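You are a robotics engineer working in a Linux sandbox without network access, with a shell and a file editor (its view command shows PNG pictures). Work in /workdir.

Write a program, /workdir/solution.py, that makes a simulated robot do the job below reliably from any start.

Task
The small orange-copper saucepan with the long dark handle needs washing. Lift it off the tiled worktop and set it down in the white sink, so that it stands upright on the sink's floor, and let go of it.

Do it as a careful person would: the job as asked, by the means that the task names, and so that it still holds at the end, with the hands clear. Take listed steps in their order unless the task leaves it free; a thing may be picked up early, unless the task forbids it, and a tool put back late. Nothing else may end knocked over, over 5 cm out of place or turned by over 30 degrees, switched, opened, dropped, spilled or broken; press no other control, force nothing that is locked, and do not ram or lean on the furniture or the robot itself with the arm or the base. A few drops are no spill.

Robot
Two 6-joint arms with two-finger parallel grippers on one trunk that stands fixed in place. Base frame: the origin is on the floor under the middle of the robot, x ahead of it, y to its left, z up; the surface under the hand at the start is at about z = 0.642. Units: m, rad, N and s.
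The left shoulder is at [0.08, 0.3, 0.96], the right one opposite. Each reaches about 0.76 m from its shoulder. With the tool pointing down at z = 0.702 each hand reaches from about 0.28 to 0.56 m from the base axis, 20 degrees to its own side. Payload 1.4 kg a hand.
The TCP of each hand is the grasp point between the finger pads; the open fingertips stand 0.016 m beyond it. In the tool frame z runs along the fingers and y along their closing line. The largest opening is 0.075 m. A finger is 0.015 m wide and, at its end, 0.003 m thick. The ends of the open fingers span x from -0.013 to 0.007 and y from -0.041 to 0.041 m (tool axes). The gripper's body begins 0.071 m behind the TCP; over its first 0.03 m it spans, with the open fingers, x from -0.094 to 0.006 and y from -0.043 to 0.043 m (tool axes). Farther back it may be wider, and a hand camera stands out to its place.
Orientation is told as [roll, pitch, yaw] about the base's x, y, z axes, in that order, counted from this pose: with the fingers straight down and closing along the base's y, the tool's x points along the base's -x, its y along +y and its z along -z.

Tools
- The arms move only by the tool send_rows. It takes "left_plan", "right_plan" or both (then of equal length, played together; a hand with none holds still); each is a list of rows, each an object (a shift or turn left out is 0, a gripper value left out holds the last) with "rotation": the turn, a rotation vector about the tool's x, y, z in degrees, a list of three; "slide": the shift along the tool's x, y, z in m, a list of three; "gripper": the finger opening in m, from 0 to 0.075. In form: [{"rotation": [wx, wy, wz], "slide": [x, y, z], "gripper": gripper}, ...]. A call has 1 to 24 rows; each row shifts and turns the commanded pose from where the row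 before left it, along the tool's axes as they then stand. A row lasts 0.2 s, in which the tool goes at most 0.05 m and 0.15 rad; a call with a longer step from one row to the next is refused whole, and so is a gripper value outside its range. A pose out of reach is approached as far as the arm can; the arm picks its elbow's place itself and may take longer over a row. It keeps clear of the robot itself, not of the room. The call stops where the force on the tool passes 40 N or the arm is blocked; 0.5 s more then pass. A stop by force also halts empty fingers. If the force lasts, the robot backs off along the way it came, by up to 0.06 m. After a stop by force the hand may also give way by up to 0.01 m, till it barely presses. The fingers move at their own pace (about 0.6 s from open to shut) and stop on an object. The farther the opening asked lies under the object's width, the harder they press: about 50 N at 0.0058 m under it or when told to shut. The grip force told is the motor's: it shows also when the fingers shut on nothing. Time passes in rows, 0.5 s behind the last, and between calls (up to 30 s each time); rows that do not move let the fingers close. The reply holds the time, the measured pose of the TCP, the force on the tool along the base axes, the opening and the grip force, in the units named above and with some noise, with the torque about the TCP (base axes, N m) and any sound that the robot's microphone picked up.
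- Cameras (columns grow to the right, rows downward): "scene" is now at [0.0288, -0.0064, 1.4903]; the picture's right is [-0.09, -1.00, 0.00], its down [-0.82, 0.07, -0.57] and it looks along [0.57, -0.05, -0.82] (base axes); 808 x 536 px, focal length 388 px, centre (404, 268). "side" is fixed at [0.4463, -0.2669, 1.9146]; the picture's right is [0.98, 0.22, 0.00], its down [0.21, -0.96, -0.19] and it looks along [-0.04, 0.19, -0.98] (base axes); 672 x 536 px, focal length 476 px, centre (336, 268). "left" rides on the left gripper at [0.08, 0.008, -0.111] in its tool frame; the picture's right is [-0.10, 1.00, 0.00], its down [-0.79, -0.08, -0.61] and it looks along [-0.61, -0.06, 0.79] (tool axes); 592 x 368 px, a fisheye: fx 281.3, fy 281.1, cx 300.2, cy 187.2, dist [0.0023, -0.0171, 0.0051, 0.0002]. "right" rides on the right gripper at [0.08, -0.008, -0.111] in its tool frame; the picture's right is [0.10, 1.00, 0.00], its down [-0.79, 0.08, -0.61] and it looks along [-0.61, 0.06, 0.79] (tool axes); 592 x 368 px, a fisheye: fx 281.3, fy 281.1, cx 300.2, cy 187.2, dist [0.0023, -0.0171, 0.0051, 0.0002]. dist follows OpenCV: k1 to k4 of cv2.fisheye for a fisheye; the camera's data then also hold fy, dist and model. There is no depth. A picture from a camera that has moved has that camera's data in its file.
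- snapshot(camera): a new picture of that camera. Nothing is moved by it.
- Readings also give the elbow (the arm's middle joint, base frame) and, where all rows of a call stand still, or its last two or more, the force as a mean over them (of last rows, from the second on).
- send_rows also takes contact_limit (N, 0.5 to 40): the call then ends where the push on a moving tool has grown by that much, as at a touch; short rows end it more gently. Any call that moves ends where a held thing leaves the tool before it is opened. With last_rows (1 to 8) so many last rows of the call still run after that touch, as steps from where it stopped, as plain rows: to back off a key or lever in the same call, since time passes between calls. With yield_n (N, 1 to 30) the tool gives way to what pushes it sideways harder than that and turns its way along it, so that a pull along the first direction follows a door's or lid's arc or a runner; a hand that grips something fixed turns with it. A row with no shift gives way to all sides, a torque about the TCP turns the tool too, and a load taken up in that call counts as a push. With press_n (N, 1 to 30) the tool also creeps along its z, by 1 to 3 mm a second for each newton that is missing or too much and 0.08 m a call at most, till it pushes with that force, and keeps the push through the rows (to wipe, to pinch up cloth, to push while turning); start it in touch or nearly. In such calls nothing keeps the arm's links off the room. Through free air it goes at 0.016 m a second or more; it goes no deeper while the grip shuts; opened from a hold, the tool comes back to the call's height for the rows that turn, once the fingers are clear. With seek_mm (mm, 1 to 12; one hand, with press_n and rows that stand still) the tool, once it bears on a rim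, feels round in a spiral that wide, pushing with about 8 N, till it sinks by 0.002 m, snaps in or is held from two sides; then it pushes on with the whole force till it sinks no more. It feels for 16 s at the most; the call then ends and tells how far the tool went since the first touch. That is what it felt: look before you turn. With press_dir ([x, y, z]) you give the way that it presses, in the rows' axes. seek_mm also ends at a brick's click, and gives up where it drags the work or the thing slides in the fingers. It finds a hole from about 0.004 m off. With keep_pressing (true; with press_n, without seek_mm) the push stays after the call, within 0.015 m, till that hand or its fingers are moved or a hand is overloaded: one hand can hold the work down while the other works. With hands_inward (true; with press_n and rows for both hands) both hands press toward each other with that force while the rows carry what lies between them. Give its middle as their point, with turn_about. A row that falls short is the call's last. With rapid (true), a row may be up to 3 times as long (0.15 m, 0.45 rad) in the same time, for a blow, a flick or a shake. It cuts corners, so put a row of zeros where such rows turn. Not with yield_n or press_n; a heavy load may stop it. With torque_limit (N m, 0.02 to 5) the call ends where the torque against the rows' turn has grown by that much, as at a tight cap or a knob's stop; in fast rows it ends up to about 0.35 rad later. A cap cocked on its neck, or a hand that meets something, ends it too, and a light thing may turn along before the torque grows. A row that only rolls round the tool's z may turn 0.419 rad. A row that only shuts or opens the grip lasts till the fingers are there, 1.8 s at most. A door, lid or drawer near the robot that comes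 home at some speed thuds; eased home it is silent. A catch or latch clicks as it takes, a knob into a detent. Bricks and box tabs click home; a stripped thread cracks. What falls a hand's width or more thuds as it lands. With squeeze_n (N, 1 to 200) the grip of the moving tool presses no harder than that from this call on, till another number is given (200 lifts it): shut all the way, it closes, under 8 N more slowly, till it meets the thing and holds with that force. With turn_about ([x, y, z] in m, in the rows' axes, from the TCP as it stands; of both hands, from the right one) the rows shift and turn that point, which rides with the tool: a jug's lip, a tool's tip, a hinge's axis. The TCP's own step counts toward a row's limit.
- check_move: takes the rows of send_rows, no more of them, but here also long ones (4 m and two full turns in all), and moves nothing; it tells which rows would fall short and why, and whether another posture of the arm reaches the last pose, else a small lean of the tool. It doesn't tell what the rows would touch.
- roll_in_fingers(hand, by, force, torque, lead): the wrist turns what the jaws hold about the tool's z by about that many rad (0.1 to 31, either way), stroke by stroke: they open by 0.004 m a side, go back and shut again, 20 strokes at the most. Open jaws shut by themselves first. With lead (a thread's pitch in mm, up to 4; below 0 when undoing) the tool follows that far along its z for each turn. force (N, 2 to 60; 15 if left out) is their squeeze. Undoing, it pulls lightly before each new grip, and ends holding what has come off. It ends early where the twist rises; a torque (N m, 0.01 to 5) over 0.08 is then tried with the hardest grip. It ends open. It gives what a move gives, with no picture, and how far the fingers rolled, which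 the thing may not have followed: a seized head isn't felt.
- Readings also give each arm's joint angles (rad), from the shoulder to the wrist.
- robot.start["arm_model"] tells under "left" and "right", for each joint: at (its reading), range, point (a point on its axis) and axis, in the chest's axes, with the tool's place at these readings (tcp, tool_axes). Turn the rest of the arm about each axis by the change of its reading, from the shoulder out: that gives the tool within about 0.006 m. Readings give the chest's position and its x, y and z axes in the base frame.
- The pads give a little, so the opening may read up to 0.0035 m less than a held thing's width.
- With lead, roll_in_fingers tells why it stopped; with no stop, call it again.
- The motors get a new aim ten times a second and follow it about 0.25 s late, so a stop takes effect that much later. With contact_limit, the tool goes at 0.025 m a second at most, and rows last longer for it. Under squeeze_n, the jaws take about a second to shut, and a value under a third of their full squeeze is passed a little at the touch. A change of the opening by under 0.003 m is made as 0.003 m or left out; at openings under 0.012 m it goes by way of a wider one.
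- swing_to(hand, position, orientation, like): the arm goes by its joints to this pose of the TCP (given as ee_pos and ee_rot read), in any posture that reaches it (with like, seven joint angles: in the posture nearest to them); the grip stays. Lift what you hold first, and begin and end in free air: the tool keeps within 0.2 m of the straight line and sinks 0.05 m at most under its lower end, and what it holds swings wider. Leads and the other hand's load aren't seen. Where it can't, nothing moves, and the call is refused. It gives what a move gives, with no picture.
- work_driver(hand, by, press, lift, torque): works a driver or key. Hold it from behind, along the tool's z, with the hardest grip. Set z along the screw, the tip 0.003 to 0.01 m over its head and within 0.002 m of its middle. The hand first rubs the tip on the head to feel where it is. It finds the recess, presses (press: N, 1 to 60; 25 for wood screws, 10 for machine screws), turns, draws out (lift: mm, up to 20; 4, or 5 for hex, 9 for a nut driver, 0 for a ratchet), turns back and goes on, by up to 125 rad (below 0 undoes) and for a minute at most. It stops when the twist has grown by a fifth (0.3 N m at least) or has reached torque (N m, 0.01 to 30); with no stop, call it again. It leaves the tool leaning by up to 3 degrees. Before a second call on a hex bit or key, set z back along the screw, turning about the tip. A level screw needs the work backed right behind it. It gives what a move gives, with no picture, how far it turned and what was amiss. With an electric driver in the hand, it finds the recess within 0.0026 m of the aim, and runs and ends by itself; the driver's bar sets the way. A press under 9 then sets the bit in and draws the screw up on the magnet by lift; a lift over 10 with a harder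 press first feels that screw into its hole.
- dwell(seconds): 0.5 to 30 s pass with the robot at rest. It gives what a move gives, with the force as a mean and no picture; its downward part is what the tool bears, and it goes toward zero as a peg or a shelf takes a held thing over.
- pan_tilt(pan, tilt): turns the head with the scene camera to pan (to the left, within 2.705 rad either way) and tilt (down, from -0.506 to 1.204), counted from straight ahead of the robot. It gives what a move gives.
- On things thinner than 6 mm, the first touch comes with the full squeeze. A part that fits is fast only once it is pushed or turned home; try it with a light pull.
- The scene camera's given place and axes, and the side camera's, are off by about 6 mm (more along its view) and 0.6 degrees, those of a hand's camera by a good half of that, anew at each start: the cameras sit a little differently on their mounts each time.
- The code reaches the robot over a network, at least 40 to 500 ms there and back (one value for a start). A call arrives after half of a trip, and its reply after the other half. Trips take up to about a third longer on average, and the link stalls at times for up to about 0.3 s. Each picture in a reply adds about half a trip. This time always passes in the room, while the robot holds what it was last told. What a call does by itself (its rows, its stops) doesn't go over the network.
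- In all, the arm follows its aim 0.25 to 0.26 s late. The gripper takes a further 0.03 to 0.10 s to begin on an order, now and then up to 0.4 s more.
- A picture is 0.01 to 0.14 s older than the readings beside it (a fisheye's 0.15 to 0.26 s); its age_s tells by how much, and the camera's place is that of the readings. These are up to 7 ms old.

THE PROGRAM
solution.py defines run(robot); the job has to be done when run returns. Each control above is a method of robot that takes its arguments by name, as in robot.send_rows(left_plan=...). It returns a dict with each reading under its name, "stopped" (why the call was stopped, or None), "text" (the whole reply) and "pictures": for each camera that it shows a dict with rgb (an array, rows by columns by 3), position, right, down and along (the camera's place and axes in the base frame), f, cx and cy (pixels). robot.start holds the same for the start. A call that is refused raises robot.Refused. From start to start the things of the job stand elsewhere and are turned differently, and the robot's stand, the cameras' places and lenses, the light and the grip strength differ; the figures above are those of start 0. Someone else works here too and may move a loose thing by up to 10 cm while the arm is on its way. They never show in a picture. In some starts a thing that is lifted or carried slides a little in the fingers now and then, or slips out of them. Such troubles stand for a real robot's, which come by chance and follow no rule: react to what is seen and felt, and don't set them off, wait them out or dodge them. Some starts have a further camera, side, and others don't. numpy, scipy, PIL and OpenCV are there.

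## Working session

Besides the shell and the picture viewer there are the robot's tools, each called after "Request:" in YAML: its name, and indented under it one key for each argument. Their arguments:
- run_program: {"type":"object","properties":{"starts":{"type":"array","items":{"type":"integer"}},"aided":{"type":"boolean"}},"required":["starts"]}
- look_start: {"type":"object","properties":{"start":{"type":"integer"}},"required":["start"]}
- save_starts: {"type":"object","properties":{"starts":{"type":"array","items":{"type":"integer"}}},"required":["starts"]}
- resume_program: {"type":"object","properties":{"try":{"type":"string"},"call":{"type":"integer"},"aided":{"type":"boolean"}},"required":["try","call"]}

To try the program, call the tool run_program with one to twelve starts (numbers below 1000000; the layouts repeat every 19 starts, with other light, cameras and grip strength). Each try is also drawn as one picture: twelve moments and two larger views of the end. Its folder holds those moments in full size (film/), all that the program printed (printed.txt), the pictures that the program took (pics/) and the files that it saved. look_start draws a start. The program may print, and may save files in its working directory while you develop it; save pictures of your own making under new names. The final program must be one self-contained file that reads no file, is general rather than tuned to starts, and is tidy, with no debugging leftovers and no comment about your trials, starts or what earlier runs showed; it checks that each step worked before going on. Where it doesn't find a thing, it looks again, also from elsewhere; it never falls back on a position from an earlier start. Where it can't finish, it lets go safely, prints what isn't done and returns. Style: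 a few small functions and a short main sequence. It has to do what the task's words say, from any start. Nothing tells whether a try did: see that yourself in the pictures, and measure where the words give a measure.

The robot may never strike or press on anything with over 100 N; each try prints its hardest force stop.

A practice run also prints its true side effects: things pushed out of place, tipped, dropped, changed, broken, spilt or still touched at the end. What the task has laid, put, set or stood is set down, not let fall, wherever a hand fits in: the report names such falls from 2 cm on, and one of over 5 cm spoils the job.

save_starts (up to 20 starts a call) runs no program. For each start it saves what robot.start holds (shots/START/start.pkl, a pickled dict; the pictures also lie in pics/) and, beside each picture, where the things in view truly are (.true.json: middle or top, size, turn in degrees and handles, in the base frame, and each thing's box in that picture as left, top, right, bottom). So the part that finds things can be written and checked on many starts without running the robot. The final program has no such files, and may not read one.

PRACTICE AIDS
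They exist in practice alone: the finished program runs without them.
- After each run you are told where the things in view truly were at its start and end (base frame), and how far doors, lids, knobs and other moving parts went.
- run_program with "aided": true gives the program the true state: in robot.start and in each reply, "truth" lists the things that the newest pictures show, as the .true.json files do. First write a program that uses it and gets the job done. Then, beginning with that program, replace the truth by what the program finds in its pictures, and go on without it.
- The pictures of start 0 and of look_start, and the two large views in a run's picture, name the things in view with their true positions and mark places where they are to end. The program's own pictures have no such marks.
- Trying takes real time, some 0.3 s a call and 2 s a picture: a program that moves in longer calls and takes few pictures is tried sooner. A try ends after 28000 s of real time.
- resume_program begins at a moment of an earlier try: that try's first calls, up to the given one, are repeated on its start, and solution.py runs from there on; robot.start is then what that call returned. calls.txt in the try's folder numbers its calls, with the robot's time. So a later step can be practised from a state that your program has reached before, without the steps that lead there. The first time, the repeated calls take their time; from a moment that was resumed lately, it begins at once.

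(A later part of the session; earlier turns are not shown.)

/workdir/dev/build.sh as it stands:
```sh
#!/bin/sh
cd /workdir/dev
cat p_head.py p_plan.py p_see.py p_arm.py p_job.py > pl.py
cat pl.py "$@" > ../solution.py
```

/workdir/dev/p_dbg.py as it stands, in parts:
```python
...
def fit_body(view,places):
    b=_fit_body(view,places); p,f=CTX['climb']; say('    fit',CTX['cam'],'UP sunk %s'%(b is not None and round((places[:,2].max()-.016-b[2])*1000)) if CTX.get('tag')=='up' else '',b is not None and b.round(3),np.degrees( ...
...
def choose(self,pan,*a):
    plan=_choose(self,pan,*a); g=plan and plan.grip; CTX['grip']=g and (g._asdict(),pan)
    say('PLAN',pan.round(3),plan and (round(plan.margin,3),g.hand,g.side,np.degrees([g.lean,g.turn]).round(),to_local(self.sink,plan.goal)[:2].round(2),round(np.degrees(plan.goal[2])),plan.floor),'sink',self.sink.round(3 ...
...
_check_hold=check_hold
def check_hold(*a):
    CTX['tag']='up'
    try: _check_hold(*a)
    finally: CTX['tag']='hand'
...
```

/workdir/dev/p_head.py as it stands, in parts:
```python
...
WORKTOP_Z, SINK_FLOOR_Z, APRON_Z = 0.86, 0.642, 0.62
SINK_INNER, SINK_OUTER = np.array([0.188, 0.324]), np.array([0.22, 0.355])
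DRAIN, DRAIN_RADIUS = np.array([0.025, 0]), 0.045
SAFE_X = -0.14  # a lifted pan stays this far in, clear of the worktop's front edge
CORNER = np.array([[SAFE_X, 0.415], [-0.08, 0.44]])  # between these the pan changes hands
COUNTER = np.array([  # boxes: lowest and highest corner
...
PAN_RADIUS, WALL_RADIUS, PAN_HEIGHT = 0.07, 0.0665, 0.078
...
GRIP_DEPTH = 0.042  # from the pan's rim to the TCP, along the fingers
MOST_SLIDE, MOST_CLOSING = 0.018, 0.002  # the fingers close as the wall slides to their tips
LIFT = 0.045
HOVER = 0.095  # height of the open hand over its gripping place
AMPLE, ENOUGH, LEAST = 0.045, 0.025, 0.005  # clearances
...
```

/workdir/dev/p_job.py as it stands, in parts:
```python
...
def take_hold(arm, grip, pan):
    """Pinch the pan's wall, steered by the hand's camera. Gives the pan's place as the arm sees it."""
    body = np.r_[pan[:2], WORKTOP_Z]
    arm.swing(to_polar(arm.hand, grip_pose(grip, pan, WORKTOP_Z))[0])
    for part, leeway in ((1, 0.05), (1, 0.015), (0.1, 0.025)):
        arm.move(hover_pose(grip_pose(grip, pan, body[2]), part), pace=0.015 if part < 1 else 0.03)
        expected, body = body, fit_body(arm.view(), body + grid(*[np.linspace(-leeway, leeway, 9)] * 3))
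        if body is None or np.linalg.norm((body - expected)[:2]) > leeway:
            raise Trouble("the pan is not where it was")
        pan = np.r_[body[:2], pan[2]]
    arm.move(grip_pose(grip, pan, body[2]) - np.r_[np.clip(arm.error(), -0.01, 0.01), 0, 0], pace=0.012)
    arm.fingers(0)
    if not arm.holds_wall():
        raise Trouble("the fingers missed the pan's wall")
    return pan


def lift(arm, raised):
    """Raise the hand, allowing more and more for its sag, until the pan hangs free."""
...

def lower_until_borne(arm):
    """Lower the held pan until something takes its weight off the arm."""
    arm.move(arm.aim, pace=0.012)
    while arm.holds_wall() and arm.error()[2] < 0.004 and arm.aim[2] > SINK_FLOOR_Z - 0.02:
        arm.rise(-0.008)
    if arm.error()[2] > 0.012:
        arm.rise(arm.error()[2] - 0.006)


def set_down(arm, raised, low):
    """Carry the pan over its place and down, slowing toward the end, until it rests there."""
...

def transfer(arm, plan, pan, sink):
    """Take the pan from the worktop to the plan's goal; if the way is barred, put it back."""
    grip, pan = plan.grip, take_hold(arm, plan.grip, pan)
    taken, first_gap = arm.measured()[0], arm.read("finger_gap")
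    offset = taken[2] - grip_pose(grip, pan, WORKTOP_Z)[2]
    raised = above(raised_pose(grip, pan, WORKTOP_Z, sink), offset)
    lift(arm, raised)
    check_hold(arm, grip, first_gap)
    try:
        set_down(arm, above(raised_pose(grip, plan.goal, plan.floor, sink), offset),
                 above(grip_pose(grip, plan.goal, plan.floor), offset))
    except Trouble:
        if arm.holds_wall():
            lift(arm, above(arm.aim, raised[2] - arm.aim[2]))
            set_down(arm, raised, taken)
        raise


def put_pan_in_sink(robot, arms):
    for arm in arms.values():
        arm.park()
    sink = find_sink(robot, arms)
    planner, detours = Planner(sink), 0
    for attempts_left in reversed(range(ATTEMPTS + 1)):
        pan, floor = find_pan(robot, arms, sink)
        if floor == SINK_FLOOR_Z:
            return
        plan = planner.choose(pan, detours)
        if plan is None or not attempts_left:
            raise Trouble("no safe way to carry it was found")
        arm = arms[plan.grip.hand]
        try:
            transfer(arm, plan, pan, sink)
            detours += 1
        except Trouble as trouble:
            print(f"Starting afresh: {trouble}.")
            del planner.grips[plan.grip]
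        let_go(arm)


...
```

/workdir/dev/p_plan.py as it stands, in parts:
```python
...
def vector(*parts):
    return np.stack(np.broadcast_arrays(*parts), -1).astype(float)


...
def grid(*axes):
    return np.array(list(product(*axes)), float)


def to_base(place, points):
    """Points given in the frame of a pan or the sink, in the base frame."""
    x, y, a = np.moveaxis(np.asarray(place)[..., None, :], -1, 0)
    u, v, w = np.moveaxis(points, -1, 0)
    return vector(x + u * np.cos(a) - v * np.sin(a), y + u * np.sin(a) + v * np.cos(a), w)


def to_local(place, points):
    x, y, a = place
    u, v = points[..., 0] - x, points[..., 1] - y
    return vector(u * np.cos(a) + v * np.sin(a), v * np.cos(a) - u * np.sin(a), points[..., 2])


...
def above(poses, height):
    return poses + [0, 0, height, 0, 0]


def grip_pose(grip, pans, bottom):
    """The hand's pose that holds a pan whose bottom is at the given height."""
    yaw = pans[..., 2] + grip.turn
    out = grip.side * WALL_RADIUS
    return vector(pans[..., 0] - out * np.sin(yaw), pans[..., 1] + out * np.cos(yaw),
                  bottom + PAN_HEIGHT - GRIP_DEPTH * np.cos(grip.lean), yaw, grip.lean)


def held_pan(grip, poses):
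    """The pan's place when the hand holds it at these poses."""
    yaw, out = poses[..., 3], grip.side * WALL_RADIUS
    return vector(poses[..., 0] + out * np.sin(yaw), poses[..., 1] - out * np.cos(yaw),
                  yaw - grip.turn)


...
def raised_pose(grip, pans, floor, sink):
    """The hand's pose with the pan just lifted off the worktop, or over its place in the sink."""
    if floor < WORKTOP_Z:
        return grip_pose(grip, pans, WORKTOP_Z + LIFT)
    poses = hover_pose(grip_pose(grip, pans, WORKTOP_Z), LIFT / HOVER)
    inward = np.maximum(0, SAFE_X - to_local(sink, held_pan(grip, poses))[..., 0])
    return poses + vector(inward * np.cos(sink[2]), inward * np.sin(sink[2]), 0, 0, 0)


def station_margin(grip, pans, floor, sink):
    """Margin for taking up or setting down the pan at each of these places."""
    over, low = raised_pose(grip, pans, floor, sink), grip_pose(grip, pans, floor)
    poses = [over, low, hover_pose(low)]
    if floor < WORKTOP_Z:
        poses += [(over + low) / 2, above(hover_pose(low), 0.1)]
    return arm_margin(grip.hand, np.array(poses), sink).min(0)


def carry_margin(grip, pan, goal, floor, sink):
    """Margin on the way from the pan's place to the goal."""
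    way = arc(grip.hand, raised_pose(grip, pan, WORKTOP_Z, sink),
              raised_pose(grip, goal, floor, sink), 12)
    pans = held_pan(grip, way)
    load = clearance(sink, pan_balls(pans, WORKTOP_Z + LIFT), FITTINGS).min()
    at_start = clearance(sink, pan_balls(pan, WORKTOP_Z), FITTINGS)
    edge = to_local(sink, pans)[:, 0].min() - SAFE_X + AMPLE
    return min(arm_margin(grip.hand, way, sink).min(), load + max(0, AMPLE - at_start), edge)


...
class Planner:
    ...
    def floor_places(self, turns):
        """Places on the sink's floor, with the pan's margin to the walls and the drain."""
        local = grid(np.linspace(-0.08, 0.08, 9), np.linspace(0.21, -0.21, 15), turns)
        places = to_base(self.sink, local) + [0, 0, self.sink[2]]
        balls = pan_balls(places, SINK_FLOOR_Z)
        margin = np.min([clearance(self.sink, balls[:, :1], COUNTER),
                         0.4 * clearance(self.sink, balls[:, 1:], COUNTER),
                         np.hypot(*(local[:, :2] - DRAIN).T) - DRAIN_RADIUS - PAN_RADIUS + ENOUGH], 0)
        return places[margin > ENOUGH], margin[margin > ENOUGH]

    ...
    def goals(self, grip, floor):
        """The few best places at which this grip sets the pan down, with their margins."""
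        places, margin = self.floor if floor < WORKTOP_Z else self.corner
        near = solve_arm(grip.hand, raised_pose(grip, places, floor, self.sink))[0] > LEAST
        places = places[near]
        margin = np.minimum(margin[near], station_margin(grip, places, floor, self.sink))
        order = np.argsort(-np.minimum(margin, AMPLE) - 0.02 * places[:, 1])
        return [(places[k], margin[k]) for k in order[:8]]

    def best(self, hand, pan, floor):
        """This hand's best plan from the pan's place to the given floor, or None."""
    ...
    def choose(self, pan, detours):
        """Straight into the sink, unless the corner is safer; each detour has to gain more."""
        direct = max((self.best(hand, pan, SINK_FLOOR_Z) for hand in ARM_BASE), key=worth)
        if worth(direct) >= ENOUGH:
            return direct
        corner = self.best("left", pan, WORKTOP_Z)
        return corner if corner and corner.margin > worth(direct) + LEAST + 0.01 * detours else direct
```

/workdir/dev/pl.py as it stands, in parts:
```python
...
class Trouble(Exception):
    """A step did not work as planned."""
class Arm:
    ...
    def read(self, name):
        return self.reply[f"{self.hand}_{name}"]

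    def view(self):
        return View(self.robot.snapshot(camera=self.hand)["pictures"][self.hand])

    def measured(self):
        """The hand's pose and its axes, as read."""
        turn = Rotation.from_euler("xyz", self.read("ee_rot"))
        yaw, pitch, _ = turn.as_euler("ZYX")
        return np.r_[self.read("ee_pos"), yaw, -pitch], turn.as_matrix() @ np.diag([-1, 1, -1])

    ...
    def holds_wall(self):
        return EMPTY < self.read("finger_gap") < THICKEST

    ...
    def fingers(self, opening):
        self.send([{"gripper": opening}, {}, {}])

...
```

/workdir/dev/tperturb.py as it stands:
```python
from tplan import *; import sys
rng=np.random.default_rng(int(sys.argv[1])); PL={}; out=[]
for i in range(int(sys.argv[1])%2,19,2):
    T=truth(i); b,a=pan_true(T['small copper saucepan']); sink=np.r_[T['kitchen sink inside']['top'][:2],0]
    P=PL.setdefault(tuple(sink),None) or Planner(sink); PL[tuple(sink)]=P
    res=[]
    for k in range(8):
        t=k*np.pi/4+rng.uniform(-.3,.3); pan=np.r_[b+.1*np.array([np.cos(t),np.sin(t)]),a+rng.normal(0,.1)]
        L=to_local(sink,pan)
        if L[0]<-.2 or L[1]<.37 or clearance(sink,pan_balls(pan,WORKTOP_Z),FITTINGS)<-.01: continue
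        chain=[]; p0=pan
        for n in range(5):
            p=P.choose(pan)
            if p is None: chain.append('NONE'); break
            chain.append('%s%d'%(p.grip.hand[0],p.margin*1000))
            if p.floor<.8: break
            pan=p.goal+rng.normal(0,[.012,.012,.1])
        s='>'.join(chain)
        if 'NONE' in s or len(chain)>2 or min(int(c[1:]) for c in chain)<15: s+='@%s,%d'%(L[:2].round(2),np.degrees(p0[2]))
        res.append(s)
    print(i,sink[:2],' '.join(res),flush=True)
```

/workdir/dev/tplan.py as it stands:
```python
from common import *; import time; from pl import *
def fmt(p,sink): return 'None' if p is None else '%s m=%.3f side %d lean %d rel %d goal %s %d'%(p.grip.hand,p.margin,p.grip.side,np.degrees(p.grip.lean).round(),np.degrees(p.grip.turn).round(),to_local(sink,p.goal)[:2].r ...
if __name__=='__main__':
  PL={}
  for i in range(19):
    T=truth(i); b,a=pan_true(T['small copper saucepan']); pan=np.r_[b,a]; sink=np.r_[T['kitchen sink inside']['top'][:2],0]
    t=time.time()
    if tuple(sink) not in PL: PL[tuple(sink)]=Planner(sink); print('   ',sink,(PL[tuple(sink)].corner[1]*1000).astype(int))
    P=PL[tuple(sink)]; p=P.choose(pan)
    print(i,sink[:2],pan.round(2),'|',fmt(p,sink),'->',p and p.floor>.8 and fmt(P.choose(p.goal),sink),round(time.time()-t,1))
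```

```bash
cd /workdir/dev; python3 - <<'E'
s=open('p_job.py').read()
old=s[s.index("def check_hold("):s.index("def lower_until_borne")]
new='''def check_hold(arm, grip):
    """The hand's camera has to show the pan level and deep in the fingers."""
    pose, beside = arm.measured()[0], np.linspace(-0.016, 0.016, 5)
    due = np.r_[held_pan(grip, pose)[:2], pose[2] - grip_pose(grip, np.zeros(3), 0)[2]]
    body = fit_body(arm.view(), due + grid(beside, beside, np.linspace(-0.048, 0.016, 9)))
    if body is None or body[2] < due[2] - MOST_SLIDE:
        raise Trouble("the pan slid in the fingers")


'''
s=s.replace(old,new)
old=s[s.index("def transfer("):s.index("def put_pan_in_sink")]
new='''def transfer(arm, plan, pan, sink):
    """Take the pan from the worktop to the plan's goal; if the way is barred, put it back."""
    grip = plan.grip
    take_hold(arm, grip, pan)
    taken = arm.measured()[0]
    offset = (taken - grip_pose(grip, pan, WORKTOP_Z))[:3]
    raised = raised_pose(grip, pan, WORKTOP_Z, sink) + np.r_[offset, 0, 0]
    lift(arm, raised)
    check_hold(arm, grip)
    try:
        set_down(arm, above(raised_pose(grip, plan.goal, plan.floor, sink), offset[2]),
                 above(grip_pose(grip, plan.goal, plan.floor), offset[2]))
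    except Trouble:
        if arm.holds_wall():
            lift(arm, above(arm.aim, raised[2] - arm.aim[2]))
            set_down(arm, raised, taken)
        raise


'''
s=s.replace(old,new)
s=s.replace('''    """Pinch the pan's wall, steered by the hand's camera. Gives the pan's place as the arm sees it."""''','''    """Pinch the pan's wall, steered by the hand's camera."""''')
s=s.replace('''        raise Trouble("the fingers missed the pan's wall")
    return pan
''','''        raise Trouble("the fingers missed the pan's wall")
''')
open('p_job.py','w').write(s)
s=open('p_head.py').read()
s=s.replace("MOST_SLIDE, MOST_CLOSING = 0.018, 0.002  # the fingers close as the wall slides to their tips\n","MOST_SLIDE = 0.018\n")
s=s.replace('''SAFE_X = -0.14  # a lifted pan stays this far in, clear of the worktop's front edge
CORNER = np.array([[SAFE_X, 0.415], [-0.08, 0.44]])''','''SAFE = np.array([-0.14, 0.41])  # the pan is lifted this far in, clear of the worktop's edges
CORNER = np.array([[-0.14, 0.415], [-0.08, 0.44]])''')
open('p_head.py','w').write(s)
s=open('p_plan.py').read()
old=s[s.index("    inward = np.maximum(0, SAFE_X"):s.index("def station_margin")]
new='''    held = held_pan(grip, poses)
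    safe = np.maximum(to_local(sink, held), [*SAFE, 0])
    shift = (to_base(sink, safe) - held).reshape(held.shape)
    return poses + vector(shift[..., 0], shift[..., 1], 0, 0, 0)


'''
s=s.replace(old,new).replace("- SAFE_X + AMPLE","- SAFE[0] + AMPLE")
s=s.replace("LEAST + 0.01 * detours else direct","gain else direct").replace('''        corner = self.best("left", pan, WORKTOP_Z)
''','''        corner, gain = self.best("left", pan, WORKTOP_Z), LEAST + 0.01 * max(detours - 1, 0)
''')
s=s.replace('''"""Places on the sink's floor, with the pan's margin to the walls and the drain."""''','''"""Places on the sink's floor, rated by their room to the walls and drain and by nearness."""''')
s=s.replace('''DRAIN_RADIUS - PAN_RADIUS + ENOUGH], 0)''','''DRAIN_RADIUS - PAN_RADIUS + ENOUGH,
                         AMPLE - 0.05 * (0.18 - local[:, 1])], 0)''')
s=s.replace("order = np.argsort(-np.minimum(margin, AMPLE) - 0.02 * places[:, 1])\n        return [(places[k], margin[k]) for k in order[:8]]","return [(places[k], margin[k]) for k in np.argsort(-margin)[:8]]")
open('p_plan.py','w').write(s)
for f in('tperturb.py','tplan.py'):
    s=open(f).read().replace("P.choose(pan)","P.choose(pan,n)" if 'perturb' in f else "P.choose(pan,0)").replace("P.choose(p.goal)","P.choose(p.goal,1)"); open(f,'w').write(s)
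s=open('tperturb.py').read().replace("sink=np.r_[T['kitchen sink inside']['top'][:2],0]","sink=np.r_[T['kitchen sink inside']['top'][:2],0]+[float(sys.argv[2]),0,0]"); open('tperturb.py','w').write(s)
E
./build.sh p_dbg.py; timeout 500 python3 tplan.py | grep -v "^ " | cut -c1-220
```

```text
0 [ 0.518 -0.25 ] [ 0.48  0.28 -2.27] | left m=0.032 side -1 lean 25 rel 50 goal [-0.12  0.42] -50 -> right m=0.043 side 1 lean 35 rel 130 goal [0.06 0.15] -90 11.4
1 [ 0.568 -0.3  ] [0.54 0.22 3.05] | left m=0.028 side -1 lean 15 rel 120 goal [-0.11  0.43] -120 -> right m=0.045 side 1 lean 45 rel 150 goal [0.04 0.18] -90 9.9
2 [ 0.568 -0.25 ] [ 0.63  0.29 -2.09] | left m=0.025 side -1 lean 35 rel 70 goal [-0.14  0.42] -60 -> right m=0.045 side 1 lean 45 rel 140 goal [0.06 0.18] -90 11.3
3 [ 0.518 -0.3  ] [ 0.34  0.3  -1.61] | left m=0.033 side 1 lean 25 rel 90 goal [-0.08  0.44] -30 -> right m=0.038 side 1 lean 35 rel 100 goal [0.08 0.12] -90 18.0
4 [ 0.568 -0.4  ] [ 0.48  0.15 -1.34] | right m=0.045 side 1 lean 45 rel 140 goal [0.06 0.18] -90 -> False 9.3
5 [ 0.568 -0.25 ] [0.38 0.25 1.1 ] | left m=0.017 side -1 lean 25 rel -100 goal [-0.14  0.42] 140 -> left m=0.030 side 1 lean 25 rel 140 goal [-0.14  0.42] -80 2.1
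6 [ 0.518 -0.3  ] [ 0.41  0.25 -1.97] | left m=0.033 side 1 lean 25 rel 90 goal [-0.08  0.44] -30 -> right m=0.038 side 1 lean 35 rel 100 goal [0.08 0.12] -90 0.9
7 [ 0.518 -0.35 ] [ 0.47  0.2  -0.47] | right m=0.038 side 1 lean 45 rel 100 goal [0.08 0.12] -120 -> False 14.2
8 [ 0.568 -0.2  ] [0.53 0.33 2.74] | left m=0.023 side -1 lean 25 rel 130 goal [-0.14  0.42] -90 -> right m=0.042 side 1 lean 52 rel 150 goal [0.06 0.15] -90 9.3
9 [ 0.518 -0.25 ] [ 0.43  0.44 -2.01] | left m=0.032 side 1 lean 35 rel 110 goal [-0.12  0.42] -60 -> right m=0.043 side 1 lean 35 rel 130 goal [0.06 0.15] -90 1.0
10 [ 0.518 -0.25 ] [ 0.48  0.3  -1.52] | left m=0.032 side 1 lean 25 rel 110 goal [-0.12  0.42] -60 -> right m=0.043 side 1 lean 35 rel 130 goal [0.06 0.15] -90 0.8
11 [ 0.568 -0.4  ] [ 0.53  0.14 -3.09] | left m=0.024 side -1 lean 25 rel 120 goal [-0.08  0.44] -140 -> right m=0.045 side 1 lean 45 rel 150 goal [0.02 0.18] -80 0.8
12 [ 0.568 -0.3  ] [ 0.52  0.21 -2.6 ] | left m=0.028 side 1 lean 25 rel 110 goal [-0.11  0.43] -80 -> right m=0.042 side 1 lean 35 rel 140 goal [0.06 0.15] -90 0.8
13 [ 0.568 -0.3  ] [ 0.55  0.24 -2.11] | left m=0.030 side -1 lean 25 rel 50 goal [-0.11  0.43] -50 -> right m=0.042 side 1 lean 35 rel 140 goal [0.06 0.15] -90 0.8
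14 [ 0.568 -0.25 ] [0.52 0.33 2.62] | left m=0.025 side 1 lean 35 rel -70 goal [-0.14  0.42] -10 -> right m=0.037 side -1 lean 45 rel 60 goal [0.08 0.12] -90 1.3
15 [ 0.568 -0.3  ] [ 0.53  0.31 -2.72] | left m=0.028 side -1 lean 15 rel 120 goal [-0.11  0.43] -120 -> right m=0.045 side 1 lean 45 rel 150 goal [0.04 0.18] -90 0.7
16 [ 0.518 -0.2  ] [ 0.59  0.35 -2.16] | left m=0.025 side -1 lean 35 rel 70 goal [-0.14  0.42] -50 -> right m=0.045 side 1 lean 45 rel 140 goal [0.06 0.18] -90 11.2
17 [ 0.518 -0.3  ] [0.57 0.25 2.98] | left m=0.024 side -1 lean 25 rel 120 goal [-0.08  0.44] -110 -> right m=0.045 side 1 lean 45 rel 140 goal [0.06 0.18] -90 1.2
18 [ 0.518 -0.3  ] [ 0.57  0.22 -2.57] | left m=0.025 side -1 lean 35 rel 70 goal [-0.08  0.44] -50 -> right m=0.038 side 1 lean 35 rel 100 goal [0.08 0.12] -90 1.2
```

```bash
cd /workdir/dev; python3 - <<'E'
s=open('p_plan.py').read()
s=s.replace('''                         np.hypot(*(local[:, :2] - DRAIN).T) - DRAIN_RADIUS - PAN_RADIUS + ENOUGH,
''','').replace("walls and drain and by","walls and by").replace("np.linspace(-0.08, 0.08, 9), np.linspace(0.21, -0.21, 15)","np.linspace(-0.06, 0.06, 7), np.linspace(0.21, -0.18, 14)")
open('p_plan.py','w').write(s)
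s=open('p_head.py').read()
s=s.replace("DRAIN, DRAIN_RADIUS = np.array([0.025, 0]), 0.045\n","")
open('p_head.py','w').write(s)
E
./build.sh p_dbg.py; (OMP_NUM_THREADS=1 python3 tperturb.py 0 0.02 > /tmp/a.txt & OMP_NUM_THREADS=1 python3 tperturb.py 1 0.02 > /tmp/b.txt; wait); cat /tmp/a.txt /tmp/b.txt
```

```text
0 [ 0.538 -0.25 ] l34>r39 l29>r45 l34>r39 l34>r39 l34>r39 l34>r39 l34>r40
2 [ 0.588 -0.25 ] l11>r45@[0.14 0.56],-115 l28>r45 l28>r45 l28>r45 l28>r45
4 [ 0.588 -0.4  ] l32>r40 l34>r40 l34>r40 r45 r40 r40 r45
6 [ 0.538 -0.3  ] l37>r40 l36>r40 l35>r40 r45 r45 l35>r40
8 [ 0.588 -0.2  ] l21>r36 l21>r36 l21>r36 l21>r33 l21>r36 l21>r36 l22>r41 l21>r36
10 [ 0.538 -0.25 ] l34>r39 l34>r40 l34>r39 l34>r39 l34>r39 l34>r39 l32>r40
12 [ 0.588 -0.3  ] l28>r45 l23>r45 l23>r45 l29>r45 l29>l29>r43@[-0.17  0.53],-153 l29>r45 l29>l29>r45@[-0.06  0.41],-157 l29>r45
14 [ 0.588 -0.25 ] l21>r36 l22>r37 l21>r36 l21>r36 l21>r36 l24>l28>r45@[-0.04  0.49],155 l21>r36
16 [ 0.538 -0.2  ] l15>r45 l29>r45 l29>r45 l29>r45 l29>r45 l22>l29>r45@[0.14 0.5 ],-130
18 [ 0.538 -0.3  ] l12>r45@[0.13 0.53],-150 l23>r45 l29>r45 l35>r40 l35>r40 l34>r40 l32>r42
1 [ 0.588 -0.3  ] l23>r45 l23>r45 l23>r36 l25>r36 l29>l29>r45@[-0.15  0.5 ],173 l29>r45 l29>r45 l29>r45
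3 [ 0.538 -0.3  ] l35>r40 l35>r40 l35>r40 l35>r40
5 [ 0.588 -0.25 ] l22>r37 l22>r37 r36 r36
7 [ 0.538 -0.35 ] l39>r41 l39>r41 r36 r41 r41 r41 l39>r41
9 [ 0.538 -0.25 ] l33>r40 l34>r39 l34>r39 l34>r39
11 [ 0.588 -0.4  ] l23>r45 l23>r45 l23>r36 l29>r45 l34>r40 l34>r40 l34>r40 l30>r45
13 [ 0.588 -0.3  ] l24>r45 l29>r45 l28>l29>r45@[-0.12  0.6 ],-127 l29>r45 l29>r45 l29>r45 l28>r45
15 [ 0.588 -0.3  ] l23>r45 l23>r36 l29>r45 l29>r45 l29>r45 l29>r45 l23>r45
17 [ 0.538 -0.3  ] l24>l35>r40@[0.13 0.57],171 l29>r36 l30>r42 l30>r40 l29>r45 l29>r45
```

Request:
run_program:
  starts: [57,58,59,60,61,62,63,64,65,66,67,68]
  aided: true

```text
start 57: the program ran to its end; ended at 140 s after 70 calls; force stops 0; side effects: none; picture: runs/013_start57/film.png
truly, at the start (base frame, m): small copper saucepan middle [0.424, 0.213, 0.915], turned -130.0 degrees; kitchen sink inside top [0.518, -0.25, 0.642], turned -90.0 degrees; toaster browning dial middle [0.542, 0.47, 0.898], turned to 100.0 degrees (shut 0.0, open 250.0); odds and ends drawer middle [0.473, 0.439, 0.68], slid to 0.0 (shut 0.0, open 0.328); toaster cancel button middle [0.545, 0.53, 0.898], slid to -0.0 (shut 0.0, open 0.002); second cold tap middle [0.795, -0.34, 0.976], turned to 0.0 degrees (shut 0.0, open 85.0); toaster lever middle [0.651, 0.5, 0.986], slid to -0.0 (shut 0.0, open 0.076); second tap spout middle [0.717, -0.25, 1.142], turned to 0.0 degrees (shut 0.0, open 60.0); toaster middle [0.682, 0.5, 0.955], turned -90.0 degrees; second hot tap middle [0.795, -0.16, 0.976], turned to 0.0 degrees (shut 0.0, open 85.0)
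truly, at the end (base frame, m): small copper saucepan middle [0.566, -0.152, 0.697], turned -88.0 degrees; kitchen sink inside top [0.518, -0.25, 0.642], turned -90.0 degrees; toaster cancel button middle [0.545, 0.53, 0.898], slid to -0.0 (shut 0.0, open 0.002); toaster browning dial middle [0.542, 0.47, 0.898], turned to 100.0 degrees (shut 0.0, open 250.0)
truly, parts that move: toaster browning dial turns from 0 (shut) to 250 (open) degrees: 100 at the start, 100 to 100 on the way, 100 at the end; odds and ends drawer slides from 0 (shut) to 328 (open) mm: 0 at the start, 0 to 0 on the way, 0 at the end; toaster cancel button slides from 0 (shut) to 2 (open) mm: -0 at the start, -0 to -0 on the way, -0 at the end; second cold tap turns from 0 (shut) to 85 (open) degrees: 0 at the start, 0 to 0 on the way, 0 at the end; toaster lever slides from 0 (shut) to 76 (open) mm: -0 at the start, -0 to -0 on the way, -0 at the end; second tap spout turns from 0 (shut) to 60 (open) degrees: 0 at the start, 0 to 0 on the way, 0 at the end; second hot tap turns from 0 (shut) to 85 (open) degrees: 0 at the start, 0 to 0 on the way, 0 at the end; sink cupboard left door turns from 0 (shut) to 100 (open) degrees: 0 at the start, 0 to 0 on the way, 0 at the end
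Starting afresh: the pan is not where it was.
The saucepan stands upright in the sink.

start 58: the program ran to its end; ended at 208 s after 105 calls; force stops 0; side effects: none; picture: runs/013_start58/film.png
truly, at the start (base frame, m): small copper saucepan middle [0.452, 0.223, 0.915], turned 175.0 degrees; kitchen sink inside top [0.568, -0.3, 0.642], turned -90.0 degrees; toaster browning dial middle [0.592, 0.42, 0.898], turned to 100.0 degrees (shut 0.0, open 250.0); odds and ends drawer middle [0.523, 0.389, 0.68], slid to 0.0 (shut 0.0, open 0.328); toaster lever middle [0.701, 0.45, 0.986], slid to -0.0 (shut 0.0, open 0.076); toaster middle [0.732, 0.45, 0.955], turned -90.0 degrees; kettle switch middle [0.623, 0.763, 0.898], turned to 0.0 degrees (shut 0.0, open 14.0)
truly, at the end (base frame, m): small copper saucepan middle [0.651, -0.183, 0.697], turned -80.0 degrees; kitchen sink inside top [0.568, -0.3, 0.642], turned -90.0 degrees
truly, parts that move: toaster browning dial turns from 0 (shut) to 250 (open) degrees: 100 at the start, 100 to 100 on the way, 100 at the end; odds and ends drawer slides from 0 (shut) to 328 (open) mm: 0 at the start, 0 to 0 on the way, 0 at the end; toaster lever slides from 0 (shut) to 76 (open) mm: -0 at the start, -0 to -0 on the way, -0 at the end; kettle switch turns from 0 (shut) to 14 (open) degrees: 0 at the start, 0 to 0 on the way, 0 at the end; second tap spout turns from 0 (shut) to 60 (open) degrees: 0 at the start, 0 to 0 on the way, 0 at the end; sink cupboard left door turns from 0 (shut) to 100 (open) degrees: 0 at the start, 0 to 0 on the way, 0 at the end; second hot tap turns from 0 (shut) to 85 (open) degrees: 0 at the start, 0 to 0 on the way, 0 at the end; second cold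 tap turns from 0 (shut) to 85 (open) degrees: 0 at the start, 0 to 0 on the way, 0 at the end
Starting afresh: the pan is not where it was.
Starting afresh: stopped in row 3 (right hand): the held thing left the tool; the commanded pose is now the measured one.
Starting afresh: the pan slipped out.
The saucepan stands upright in the sink.

start 59: the program ran to its end; ended at 125 s after 63 calls; force stops 0; side effects: none; picture: runs/013_start59/film.png
truly, at the start (base frame, m): small copper saucepan middle [0.591, 0.215, 0.915], turned -120.0 degrees; kitchen sink inside top [0.568, -0.25, 0.642], turned -90.0 degrees; toaster browning dial middle [0.592, 0.47, 0.898], turned to 100.0 degrees (shut 0.0, open 250.0); odds and ends drawer middle [0.523, 0.439, 0.68], slid to 0.0 (shut 0.0, open 0.328); toaster cancel button middle [0.595, 0.53, 0.898], slid to -0.0 (shut 0.0, open 0.002); toaster lever middle [0.701, 0.5, 0.986], slid to -0.0 (shut 0.0, open 0.076); toaster middle [0.732, 0.5, 0.955], turned -90.0 degrees
truly, at the end (base frame, m): small copper saucepan middle [0.607, -0.163, 0.697], turned -98.0 degrees; kitchen sink inside top [0.568, -0.25, 0.642], turned -90.0 degrees; toaster cancel button middle [0.595, 0.53, 0.898], slid to -0.0 (shut 0.0, open 0.002); toaster browning dial middle [0.592, 0.47, 0.898], turned to 100.0 degrees (shut 0.0, open 250.0)
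truly, parts that move: toaster browning dial turns from 0 (shut) to 250 (open) degrees: 100 at the start, 100 to 100 on the way, 100 at the end; odds and ends drawer slides from 0 (shut) to 328 (open) mm: 0 at the start, 0 to 0 on the way, 0 at the end; toaster cancel button slides from 0 (shut) to 2 (open) mm: -0 at the start, -0 to -0 on the way, -0 at the end; toaster lever slides from 0 (shut) to 76 (open) mm: -0 at the start, -0 to -0 on the way, -0 at the end; second tap spout turns from 0 (shut) to 60 (open) degrees: 0 at the start, 0 to 0 on the way, 0 at the end; second cold tap turns from 0 (shut) to 85 (open) degrees: 0 at the start, 0 to 0 on the way, 0 at the end; second hot tap turns from 0 (shut) to 85 (open) degrees: 0 at the start, 0 to 0 on the way, 0 at the end; sink cupboard left door turns from 0 (shut) to 100 (open) degrees: 0 at the start, 0 to 0 on the way, 0 at the end
The saucepan stands upright in the sink.

start 60: the program ran to its end; ended at 131 s after 67 calls; force stops 0; side effects: none; picture: runs/013_start60/film.png
truly, at the start (base frame, m): small copper saucepan middle [0.338, 0.217, 0.915], turned -92.0 degrees; kitchen sink inside top [0.518, -0.3, 0.642], turned -90.0 degrees; toaster browning dial middle [0.542, 0.42, 0.898], turned to 100.0 degrees (shut 0.0, open 250.0); toaster cancel button middle [0.545, 0.48, 0.898], slid to -0.0 (shut 0.0, open 0.002); odds and ends drawer middle [0.473, 0.389, 0.68], slid to 0.0 (shut 0.0, open 0.328); toaster lever middle [0.651, 0.45, 0.986], slid to -0.0 (shut 0.0, open 0.076); toaster middle [0.682, 0.45, 0.955], turned -90.0 degrees; toaster cord middle [0.866, 0.326, 0.879]; second tap spout middle [0.717, -0.3, 1.142], turned to 0.0 degrees (shut 0.0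, open 60.0); second hot tap middle [0.795, -0.21, 0.976], turned to 0.0 degrees (shut 0.0, open 85.0); second cold tap middle [0.795, -0.39, 0.976], turned to 0.0 degrees (shut 0.0, open 85.0)
truly, at the end (base frame, m): small copper saucepan middle [0.543, -0.293, 0.697], turned -103.0 degrees; kitchen sink inside top [0.518, -0.3, 0.642], turned -90.0 degrees; toaster cancel button middle [0.545, 0.48, 0.898], slid to -0.0 (shut 0.0, open 0.002); toaster browning dial middle [0.542, 0.42, 0.898], turned to 100.0 degrees (shut 0.0, open 250.0)
truly, parts that move: toaster browning dial turns from 0 (shut) to 250 (open) degrees: 100 at the start, 100 to 100 on the way, 100 at the end; toaster cancel button slides from 0 (shut) to 2 (open) mm: -0 at the start, -0 to -0 on the way, -0 at the end; odds and ends drawer slides from 0 (shut) to 328 (open) mm: 0 at the start, 0 to 0 on the way, 0 at the end; toaster lever slides from 0 (shut) to 76 (open) mm: -0 at the start, -0 to -0 on the way, -0 at the end; second tap spout turns from 0 (shut) to 60 (open) degrees: 0 at the start, 0 to 0 on the way, 0 at the end; second hot tap turns from 0 (shut) to 85 (open) degrees: 0 at the start, 0 to 0 on the way, 0 at the end; second cold tap turns from 0 (shut) to 85 (open) degrees: 0 at the start, 0 to 0 on the way, 0 at the end; kettle switch turns from 0 (shut) to 14 (open) degrees: 0 at the start, 0 to 0 on the way, 0 at the end
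Starting afresh: the pan is not where it was.
The saucepan stands upright in the sink.

start 61: the program ran to its end; ended at 76 s after 34 calls; force stops 0; side effects: none; picture: runs/013_start61/film.png
truly, at the start (base frame, m): small copper saucepan middle [0.503, 0.062, 0.915], turned -77.0 degrees; kitchen sink inside top [0.568, -0.4, 0.642], turned -90.0 degrees; toaster browning dial middle [0.592, 0.32, 0.898], turned to 100.0 degrees (shut 0.0, open 250.0); odds and ends drawer middle [0.523, 0.289, 0.68], slid to 0.0 (shut 0.0, open 0.328); toaster lever middle [0.701, 0.35, 0.986], slid to -0.0 (shut 0.0, open 0.076); toaster middle [0.732, 0.35, 0.955], turned -90.0 degrees; kettle switch middle [0.623, 0.663, 0.898], turned to 0.0 degrees (shut 0.0, open 14.0)
truly, at the end (base frame, m): small copper saucepan middle [0.627, -0.298, 0.697], turned -90.0 degrees; kitchen sink inside top [0.568, -0.4, 0.642], turned -90.0 degrees
truly, parts that move: toaster browning dial turns from 0 (shut) to 250 (open) degrees: 100 at the start, 100 to 100 on the way, 100 at the end; odds and ends drawer slides from 0 (shut) to 328 (open) mm: 0 at the start, 0 to 0 on the way, 0 at the end; toaster lever slides from 0 (shut) to 76 (open) mm: -0 at the start, -0 to -0 on the way, -0 at the end; kettle switch turns from 0 (shut) to 14 (open) degrees: 0 at the start, 0 to 0 on the way, 0 at the end; second tap spout turns from 0 (shut) to 60 (open) degrees: 0 at the start, 0 to 0 on the way, 0 at the end; second hot tap turns from 0 (shut) to 85 (open) degrees: 0 at the start, 0 to 0 on the way, 0 at the end; sink cupboard left door turns from 0 (shut) to 100 (open) degrees: 0 at the start, 0 to 0 on the way, 0 at the end; second cold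 tap turns from 0 (shut) to 85 (open) degrees: 0 at the start, 0 to 0 on the way, 0 at the end
The saucepan stands upright in the sink.

start 62: the program ran to its end; ended at 149 s after 71 calls; force stops 0; side effects: none; picture: runs/013_start62/film.png
truly, at the start (base frame, m): small copper saucepan middle [0.422, 0.324, 0.915], turned 63.0 degrees; kitchen sink inside top [0.568, -0.25, 0.642], turned -90.0 degrees; toaster browning dial middle [0.592, 0.47, 0.898], turned to 100.0 degrees (shut 0.0, open 250.0); toaster cancel button middle [0.595, 0.53, 0.898], slid to -0.0 (shut 0.0, open 0.002); odds and ends drawer middle [0.523, 0.439, 0.68], slid to 0.0 (shut 0.0, open 0.328); toaster lever middle [0.701, 0.5, 0.986], slid to -0.0 (shut 0.0, open 0.076); toaster middle [0.732, 0.5, 0.955], turned -90.0 degrees; toaster cord middle [0.916, 0.376, 0.879]
truly, at the end (base frame, m): small copper saucepan middle [0.548, -0.193, 0.697], turned 108.0 degrees; kitchen sink inside top [0.568, -0.25, 0.642], turned -90.0 degrees
truly, parts that move: toaster browning dial turns from 0 (shut) to 250 (open) degrees: 100 at the start, 100 to 100 on the way, 100 at the end; toaster cancel button slides from 0 (shut) to 2 (open) mm: -0 at the start, -0 to -0 on the way, -0 at the end; odds and ends drawer slides from 0 (shut) to 328 (open) mm: 0 at the start, 0 to 0 on the way, 0 at the end; toaster lever slides from 0 (shut) to 76 (open) mm: -0 at the start, -0 to -0 on the way, -0 at the end; second tap spout turns from 0 (shut) to 60 (open) degrees: 0 at the start, 0 to 0 on the way, 0 at the end; second hot tap turns from 0 (shut) to 85 (open) degrees: 0 at the start, 0 to 0 on the way, 0 at the end; second cold tap turns from 0 (shut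) to 85 (open) degrees: 0 at the start, 0 to 0 on the way, 0 at the end; sink cupboard left door turns from 0 (shut) to 100 (open) degrees: 0 at the start, 0 to 0 on the way, 0 at the end
Starting afresh: the pan is not where it was.
The saucepan stands upright in the sink.

start 63: the program ran to its end; ended at 112 s after 58 calls; force stops 0; side effects: none; picture: runs/013_start63/film.png
truly, at the start (base frame, m): small copper saucepan middle [0.378, 0.168, 0.915], turned -113.0 degrees; kitchen sink inside top [0.518, -0.3, 0.642], turned -90.0 degrees; toaster browning dial middle [0.542, 0.42, 0.898], turned to 100.0 degrees (shut 0.0, open 250.0); toaster cancel button middle [0.545, 0.48, 0.898], slid to -0.0 (shut 0.0, open 0.002); odds and ends drawer middle [0.473, 0.389, 0.68], slid to 0.0 (shut 0.0, open 0.328); toaster lever middle [0.651, 0.45, 0.986], slid to -0.0 (shut 0.0, open 0.076); toaster middle [0.682, 0.45, 0.955], turned -90.0 degrees; toaster cord middle [0.866, 0.326, 0.879]; second tap spout middle [0.717, -0.3, 1.142], turned to 0.0 degrees (shut 0.0, open 60.0); second hot tap middle [0.795, -0.21, 0.976], turned to 0.0 degrees (shut 0.0, open 85.0); second cold tap middle [0.795, -0.39, 0.976], turned to 0.0 degrees (shut 0.0, open 85.0); plug middle [0.792, -0.139, 0.885], turned -90.0 degrees; toaster plug middle [0.946, 0.3, 0.985], turned -90.0 degrees
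truly, at the end (base frame, m): small copper saucepan middle [0.534, -0.264, 0.697], turned -99.0 degrees; kitchen sink inside top [0.518, -0.3, 0.642], turned -90.0 degrees; toaster cancel button middle [0.545, 0.48, 0.898], slid to -0.0 (shut 0.0, open 0.002); toaster browning dial middle [0.542, 0.42, 0.898], turned to 100.0 degrees (shut 0.0, open 250.0)
truly, parts that move: toaster browning dial turns from 0 (shut) to 250 (open) degrees: 100 at the start, 100 to 100 on the way, 100 at the end; toaster cancel button slides from 0 (shut) to 2 (open) mm: -0 at the start, -0 to -0 on the way, -0 at the end; odds and ends drawer slides from 0 (shut) to 328 (open) mm: 0 at the start, 0 to 0 on the way, 0 at the end; toaster lever slides from 0 (shut) to 76 (open) mm: -0 at the start, -0 to -0 on the way, -0 at the end; second tap spout turns from 0 (shut) to 60 (open) degrees: 0 at the start, 0 to 0 on the way, 0 at the end; second hot tap turns from 0 (shut) to 85 (open) degrees: 0 at the start, 0 to 0 on the way, 0 at the end; second cold tap turns from 0 (shut) to 85 (open) degrees: 0 at the start, 0 to 0 on the way, 0 at the end; sink cupboard left door turns from 0 (shut) to 100 (open) degrees: 0 at the start, 0 to 0 on the way, 0 at the end
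The saucepan stands upright in the sink.

start 64: the program ran to its end; ended at 121 s after 62 calls; force stops 0; side effects: none; picture: runs/013_start64/film.png
truly, at the start (base frame, m): small copper saucepan middle [0.548, 0.159, 0.915], turned -27.0 degrees; kitchen sink inside top [0.518, -0.35, 0.642], turned -90.0 degrees; toaster browning dial middle [0.542, 0.37, 0.898], turned to 100.0 degrees (shut 0.0, open 250.0); odds and ends drawer middle [0.473, 0.339, 0.68], slid to 0.0 (shut 0.0, open 0.328); toaster cancel button middle [0.545, 0.43, 0.898], slid to -0.0 (shut 0.0, open 0.002); toaster lever middle [0.651, 0.4, 0.986], slid to -0.0 (shut 0.0, open 0.076); toaster middle [0.682, 0.4, 0.955], turned -90.0 degrees; second hot tap middle [0.795, -0.26, 0.976], turned to 0.0 degrees (shut 0.0, open 85.0); second tap spout middle [0.717, -0.35, 1.142], turned to 0.0 degrees (shut 0.0, open 60.0); second cold tap middle [0.795, -0.44, 0.976], turned to 0.0 degrees (shut 0.0, open 85.0); plug middle [0.792, -0.096, 0.885], turned -90.0 degrees
truly, at the end (base frame, m): small copper saucepan middle [0.524, -0.309, 0.697], turned -108.0 degrees; kitchen sink inside top [0.518, -0.35, 0.642], turned -90.0 degrees; toaster cancel button middle [0.545, 0.43, 0.898], slid to -0.0 (shut 0.0, open 0.002); toaster browning dial middle [0.542, 0.37, 0.898], turned to 100.0 degrees (shut 0.0, open 250.0)
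truly, parts that move: toaster browning dial turns from 0 (shut) to 250 (open) degrees: 100 at the start, 100 to 100 on the way, 100 at the end; odds and ends drawer slides from 0 (shut) to 328 (open) mm: 0 at the start, 0 to 0 on the way, 0 at the end; toaster cancel button slides from 0 (shut) to 2 (open) mm: -0 at the start, -0 to -0 on the way, -0 at the end; toaster lever slides from 0 (shut) to 76 (open) mm: -0 at the start, -0 to -0 on the way, -0 at the end; second hot tap turns from 0 (shut) to 85 (open) degrees: 0 at the start, 0 to 0 on the way, 0 at the end; second tap spout turns from 0 (shut) to 60 (open) degrees: 0 at the start, 0 to 0 on the way, 0 at the end; second cold tap turns from 0 (shut) to 85 (open) degrees: 0 at the start, 0 to 0 on the way, 0 at the end; kettle switch turns from 0 (shut) to 14 (open) degrees: 0 at the start, 0 to 0 on the way, 0 at the end
The saucepan stands upright in the sink.

start 65: the program ran to its end; ended at 118 s after 63 calls; force stops 0; side effects: none; picture: runs/013_start65/film.png
truly, at the start (base frame, m): small copper saucepan middle [0.446, 0.359, 0.915], turned 157.0 degrees; kitchen sink inside top [0.568, -0.2, 0.642], turned -90.0 degrees; toaster cancel button middle [0.595, 0.58, 0.898], slid to -0.0 (shut 0.0, open 0.002); toaster browning dial middle [0.592, 0.52, 0.898], turned to 100.0 degrees (shut 0.0, open 250.0); odds and ends drawer middle [0.523, 0.489, 0.68], slid to 0.0 (shut 0.0, open 0.328); toaster lever middle [0.701, 0.55, 0.986], slid to -0.0 (shut 0.0, open 0.076)
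truly, at the end (base frame, m): small copper saucepan middle [0.593, -0.118, 0.697], turned -90.0 degrees; kitchen sink inside top [0.568, -0.2, 0.642], turned -90.0 degrees; toaster browning dial middle [0.592, 0.52, 0.898], turned to 100.0 degrees (shut 0.0, open 250.0); toaster cancel button middle [0.595, 0.58, 0.898], slid to -0.0 (shut 0.0, open 0.002)
truly, parts that move: toaster cancel button slides from 0 (shut) to 2 (open) mm: -0 at the start, -0 to -0 on the way, -0 at the end; toaster browning dial turns from 0 (shut) to 250 (open) degrees: 100 at the start, 100 to 100 on the way, 100 at the end; odds and ends drawer slides from 0 (shut) to 328 (open) mm: 0 at the start, 0 to 0 on the way, 0 at the end; toaster lever slides from 0 (shut) to 76 (open) mm: -0 at the start, -0 to -0 on the way, -0 at the end; second tap spout turns from 0 (shut) to 60 (open) degrees: 0 at the start, 0 to 0 on the way, 0 at the end; second cold tap turns from 0 (shut) to 85 (open) degrees: 0 at the start, 0 to 0 on the way, 0 at the end; sink cupboard left door turns from 0 (shut) to 100 (open) degrees: 0 at the start, 0 to 0 on the way, 0 at the end; second hot tap turns from 0 (shut) to 85 (open) degrees: 0 at the start, 0 to 0 on the way, 0 at the end
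The saucepan stands upright in the sink.

start 66: the program ran to its end; ended at 149 s after 70 calls; force stops 0; side effects: none; picture: runs/013_start66/film.png
truly, at the start (base frame, m): small copper saucepan middle [0.398, 0.359, 0.915], turned -115.0 degrees; kitchen sink inside top [0.518, -0.25, 0.642], turned -90.0 degrees; toaster cancel button middle [0.545, 0.53, 0.898], slid to -0.0 (shut 0.0, open 0.002); toaster browning dial middle [0.542, 0.47, 0.898], turned to 100.0 degrees (shut 0.0, open 250.0); odds and ends drawer middle [0.473, 0.439, 0.68], slid to 0.0 (shut 0.0, open 0.328); kettle switch middle [0.573, 0.813, 0.898], turned to 0.0 degrees (shut 0.0, open 14.0); second cold tap middle [0.795, -0.34, 0.976], turned to 0.0 degrees (shut 0.0, open 85.0); second tap spout middle [0.717, -0.25, 1.142], turned to 0.0 degrees (shut 0.0, open 60.0); toaster lever middle [0.651, 0.5, 0.986], slid to -0.0 (shut 0.0, open 0.076); tea towel drawer middle [0.473, 0.886, 0.68], slid to -0.0 (shut 0.0, open 0.328); second hot tap middle [0.795, -0.16, 0.976], turned to 0.0 degrees (shut 0.0, open 85.0); toaster middle [0.682, 0.5, 0.955], turned -90.0 degrees
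truly, at the end (base frame, m): small copper saucepan middle [0.519, -0.239, 0.697], turned -116.0 degrees; kitchen sink inside top [0.518, -0.25, 0.642], turned -90.0 degrees; toaster cancel button middle [0.545, 0.53, 0.898], slid to -0.0 (shut 0.0, open 0.002); toaster browning dial middle [0.542, 0.47, 0.898], turned to 100.0 degrees (shut 0.0, open 250.0)
truly, parts that move: toaster cancel button slides from 0 (shut) to 2 (open) mm: -0 at the start, -0 to -0 on the way, -0 at the end; toaster browning dial turns from 0 (shut) to 250 (open) degrees: 100 at the start, 100 to 100 on the way, 100 at the end; odds and ends drawer slides from 0 (shut) to 328 (open) mm: 0 at the start, 0 to 0 on the way, 0 at the end; kettle switch turns from 0 (shut) to 14 (open) degrees: 0 at the start, 0 to 0 on the way, 0 at the end; second cold tap turns from 0 (shut) to 85 (open) degrees: 0 at the start, 0 to 0 on the way, 0 at the end; second tap spout turns from 0 (shut) to 60 (open) degrees: 0 at the start, 0 to 0 on the way, 0 at the end; toaster lever slides from 0 (shut) to 76 (open) mm: -0 at the start, -0 to -0 on the way, -0 at the end; tea towel drawer slides from 0 (shut) to 328 (open) mm: -0 at the start, -0 to -0 on the way, -0 at the end
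Starting afresh: the pan is not where it was.
The saucepan stands upright in the sink.

start 67: the program ran to its end; ended at 118 s after 63 calls; force stops 0; side effects: none; picture: runs/013_start67/film.png
truly, at the start (base frame, m): small copper saucepan middle [0.488, 0.219, 0.915], turned -87.0 degrees; kitchen sink inside top [0.518, -0.25, 0.642], turned -90.0 degrees; toaster browning dial middle [0.542, 0.47, 0.898], turned to 100.0 degrees (shut 0.0, open 250.0); odds and ends drawer middle [0.473, 0.439, 0.68], slid to 0.0 (shut 0.0, open 0.328); toaster cancel button middle [0.545, 0.53, 0.898], slid to -0.0 (shut 0.0, open 0.002); second cold tap middle [0.795, -0.34, 0.976], turned to 0.0 degrees (shut 0.0, open 85.0); toaster lever middle [0.651, 0.5, 0.986], slid to -0.0 (shut 0.0, open 0.076); second tap spout middle [0.717, -0.25, 1.142], turned to 0.0 degrees (shut 0.0, open 60.0); toaster middle [0.682, 0.5, 0.955], turned -90.0 degrees; second hot tap middle [0.795, -0.16, 0.976], turned to 0.0 degrees (shut 0.0, open 85.0); plug middle [0.792, -0.092, 0.885], turned -90.0 degrees
truly, at the end (base frame, m): small copper saucepan middle [0.529, -0.224, 0.697], turned -110.0 degrees; kitchen sink inside top [0.518, -0.25, 0.642], turned -90.0 degrees; toaster cancel button middle [0.545, 0.53, 0.898], slid to -0.0 (shut 0.0, open 0.002); toaster browning dial middle [0.542, 0.47, 0.898], turned to 100.0 degrees (shut 0.0, open 250.0)
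truly, parts that move: toaster browning dial turns from 0 (shut) to 250 (open) degrees: 100 at the start, 100 to 100 on the way, 100 at the end; odds and ends drawer slides from 0 (shut) to 328 (open) mm: 0 at the start, 0 to 0 on the way, 0 at the end; toaster cancel button slides from 0 (shut) to 2 (open) mm: -0 at the start, -0 to -0 on the way, -0 at the end; second cold tap turns from 0 (shut) to 85 (open) degrees: 0 at the start, 0 to 0 on the way, 0 at the end; toaster lever slides from 0 (shut) to 76 (open) mm: -0 at the start, -0 to -0 on the way, -0 at the end; second tap spout turns from 0 (shut) to 60 (open) degrees: 0 at the start, 0 to 0 on the way, 0 at the end; second hot tap turns from 0 (shut) to 85 (open) degrees: 0 at the start, 0 to 0 on the way, 0 at the end; sink cupboard left door turns from 0 (shut) to 100 (open) degrees: 0 at the start, 0 to 0 on the way, 0 at the end
The saucepan stands upright in the sink.

start 68: the program ran to its end; ended at 183 s after 91 calls; force stops 0; side effects: none; picture: runs/013_start68/film.png
truly, at the start (base frame, m): small copper saucepan middle [0.447, 0.133, 0.915], turned -177.0 degrees; kitchen sink inside top [0.568, -0.4, 0.642], turned -90.0 degrees; toaster browning dial middle [0.592, 0.32, 0.898], turned to 100.0 degrees (shut 0.0, open 250.0); odds and ends drawer middle [0.523, 0.289, 0.68], slid to 0.0 (shut 0.0, open 0.328); toaster lever middle [0.701, 0.35, 0.986], slid to -0.0 (shut 0.0, open 0.076); toaster middle [0.732, 0.35, 0.955], turned -90.0 degrees; kettle switch middle [0.623, 0.663, 0.898], turned to 0.0 degrees (shut 0.0, open 14.0)
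truly, at the end (base frame, m): small copper saucepan middle [0.605, -0.329, 0.697], turned -91.0 degrees; kitchen sink inside top [0.568, -0.4, 0.642], turned -90.0 degrees
truly, parts that move: toaster browning dial turns from 0 (shut) to 250 (open) degrees: 100 at the start, 100 to 100 on the way, 100 at the end; odds and ends drawer slides from 0 (shut) to 328 (open) mm: 0 at the start, 0 to 0 on the way, 0 at the end; toaster lever slides from 0 (shut) to 76 (open) mm: -0 at the start, -0 to -0 on the way, -0 at the end; kettle switch turns from 0 (shut) to 14 (open) degrees: 0 at the start, 0 to 0 on the way, 0 at the end; second tap spout turns from 0 (shut) to 60 (open) degrees: 0 at the start, 0 to 0 on the way, 0 at the end; second hot tap turns from 0 (shut) to 85 (open) degrees: 0 at the start, 0 to 0 on the way, 0 at the end; toaster cancel button slides from 0 (shut) to 2 (open) mm: -0 at the start, -0 to -0 on the way, -0 at the end; sink cupboard left door turns from 0 (shut) to 100 (open) degrees: 0 at the start, 0 to 0 on the way, 0 at the end
Starting afresh: the pan is not where it was.
The saucepan stands upright in the sink.
```

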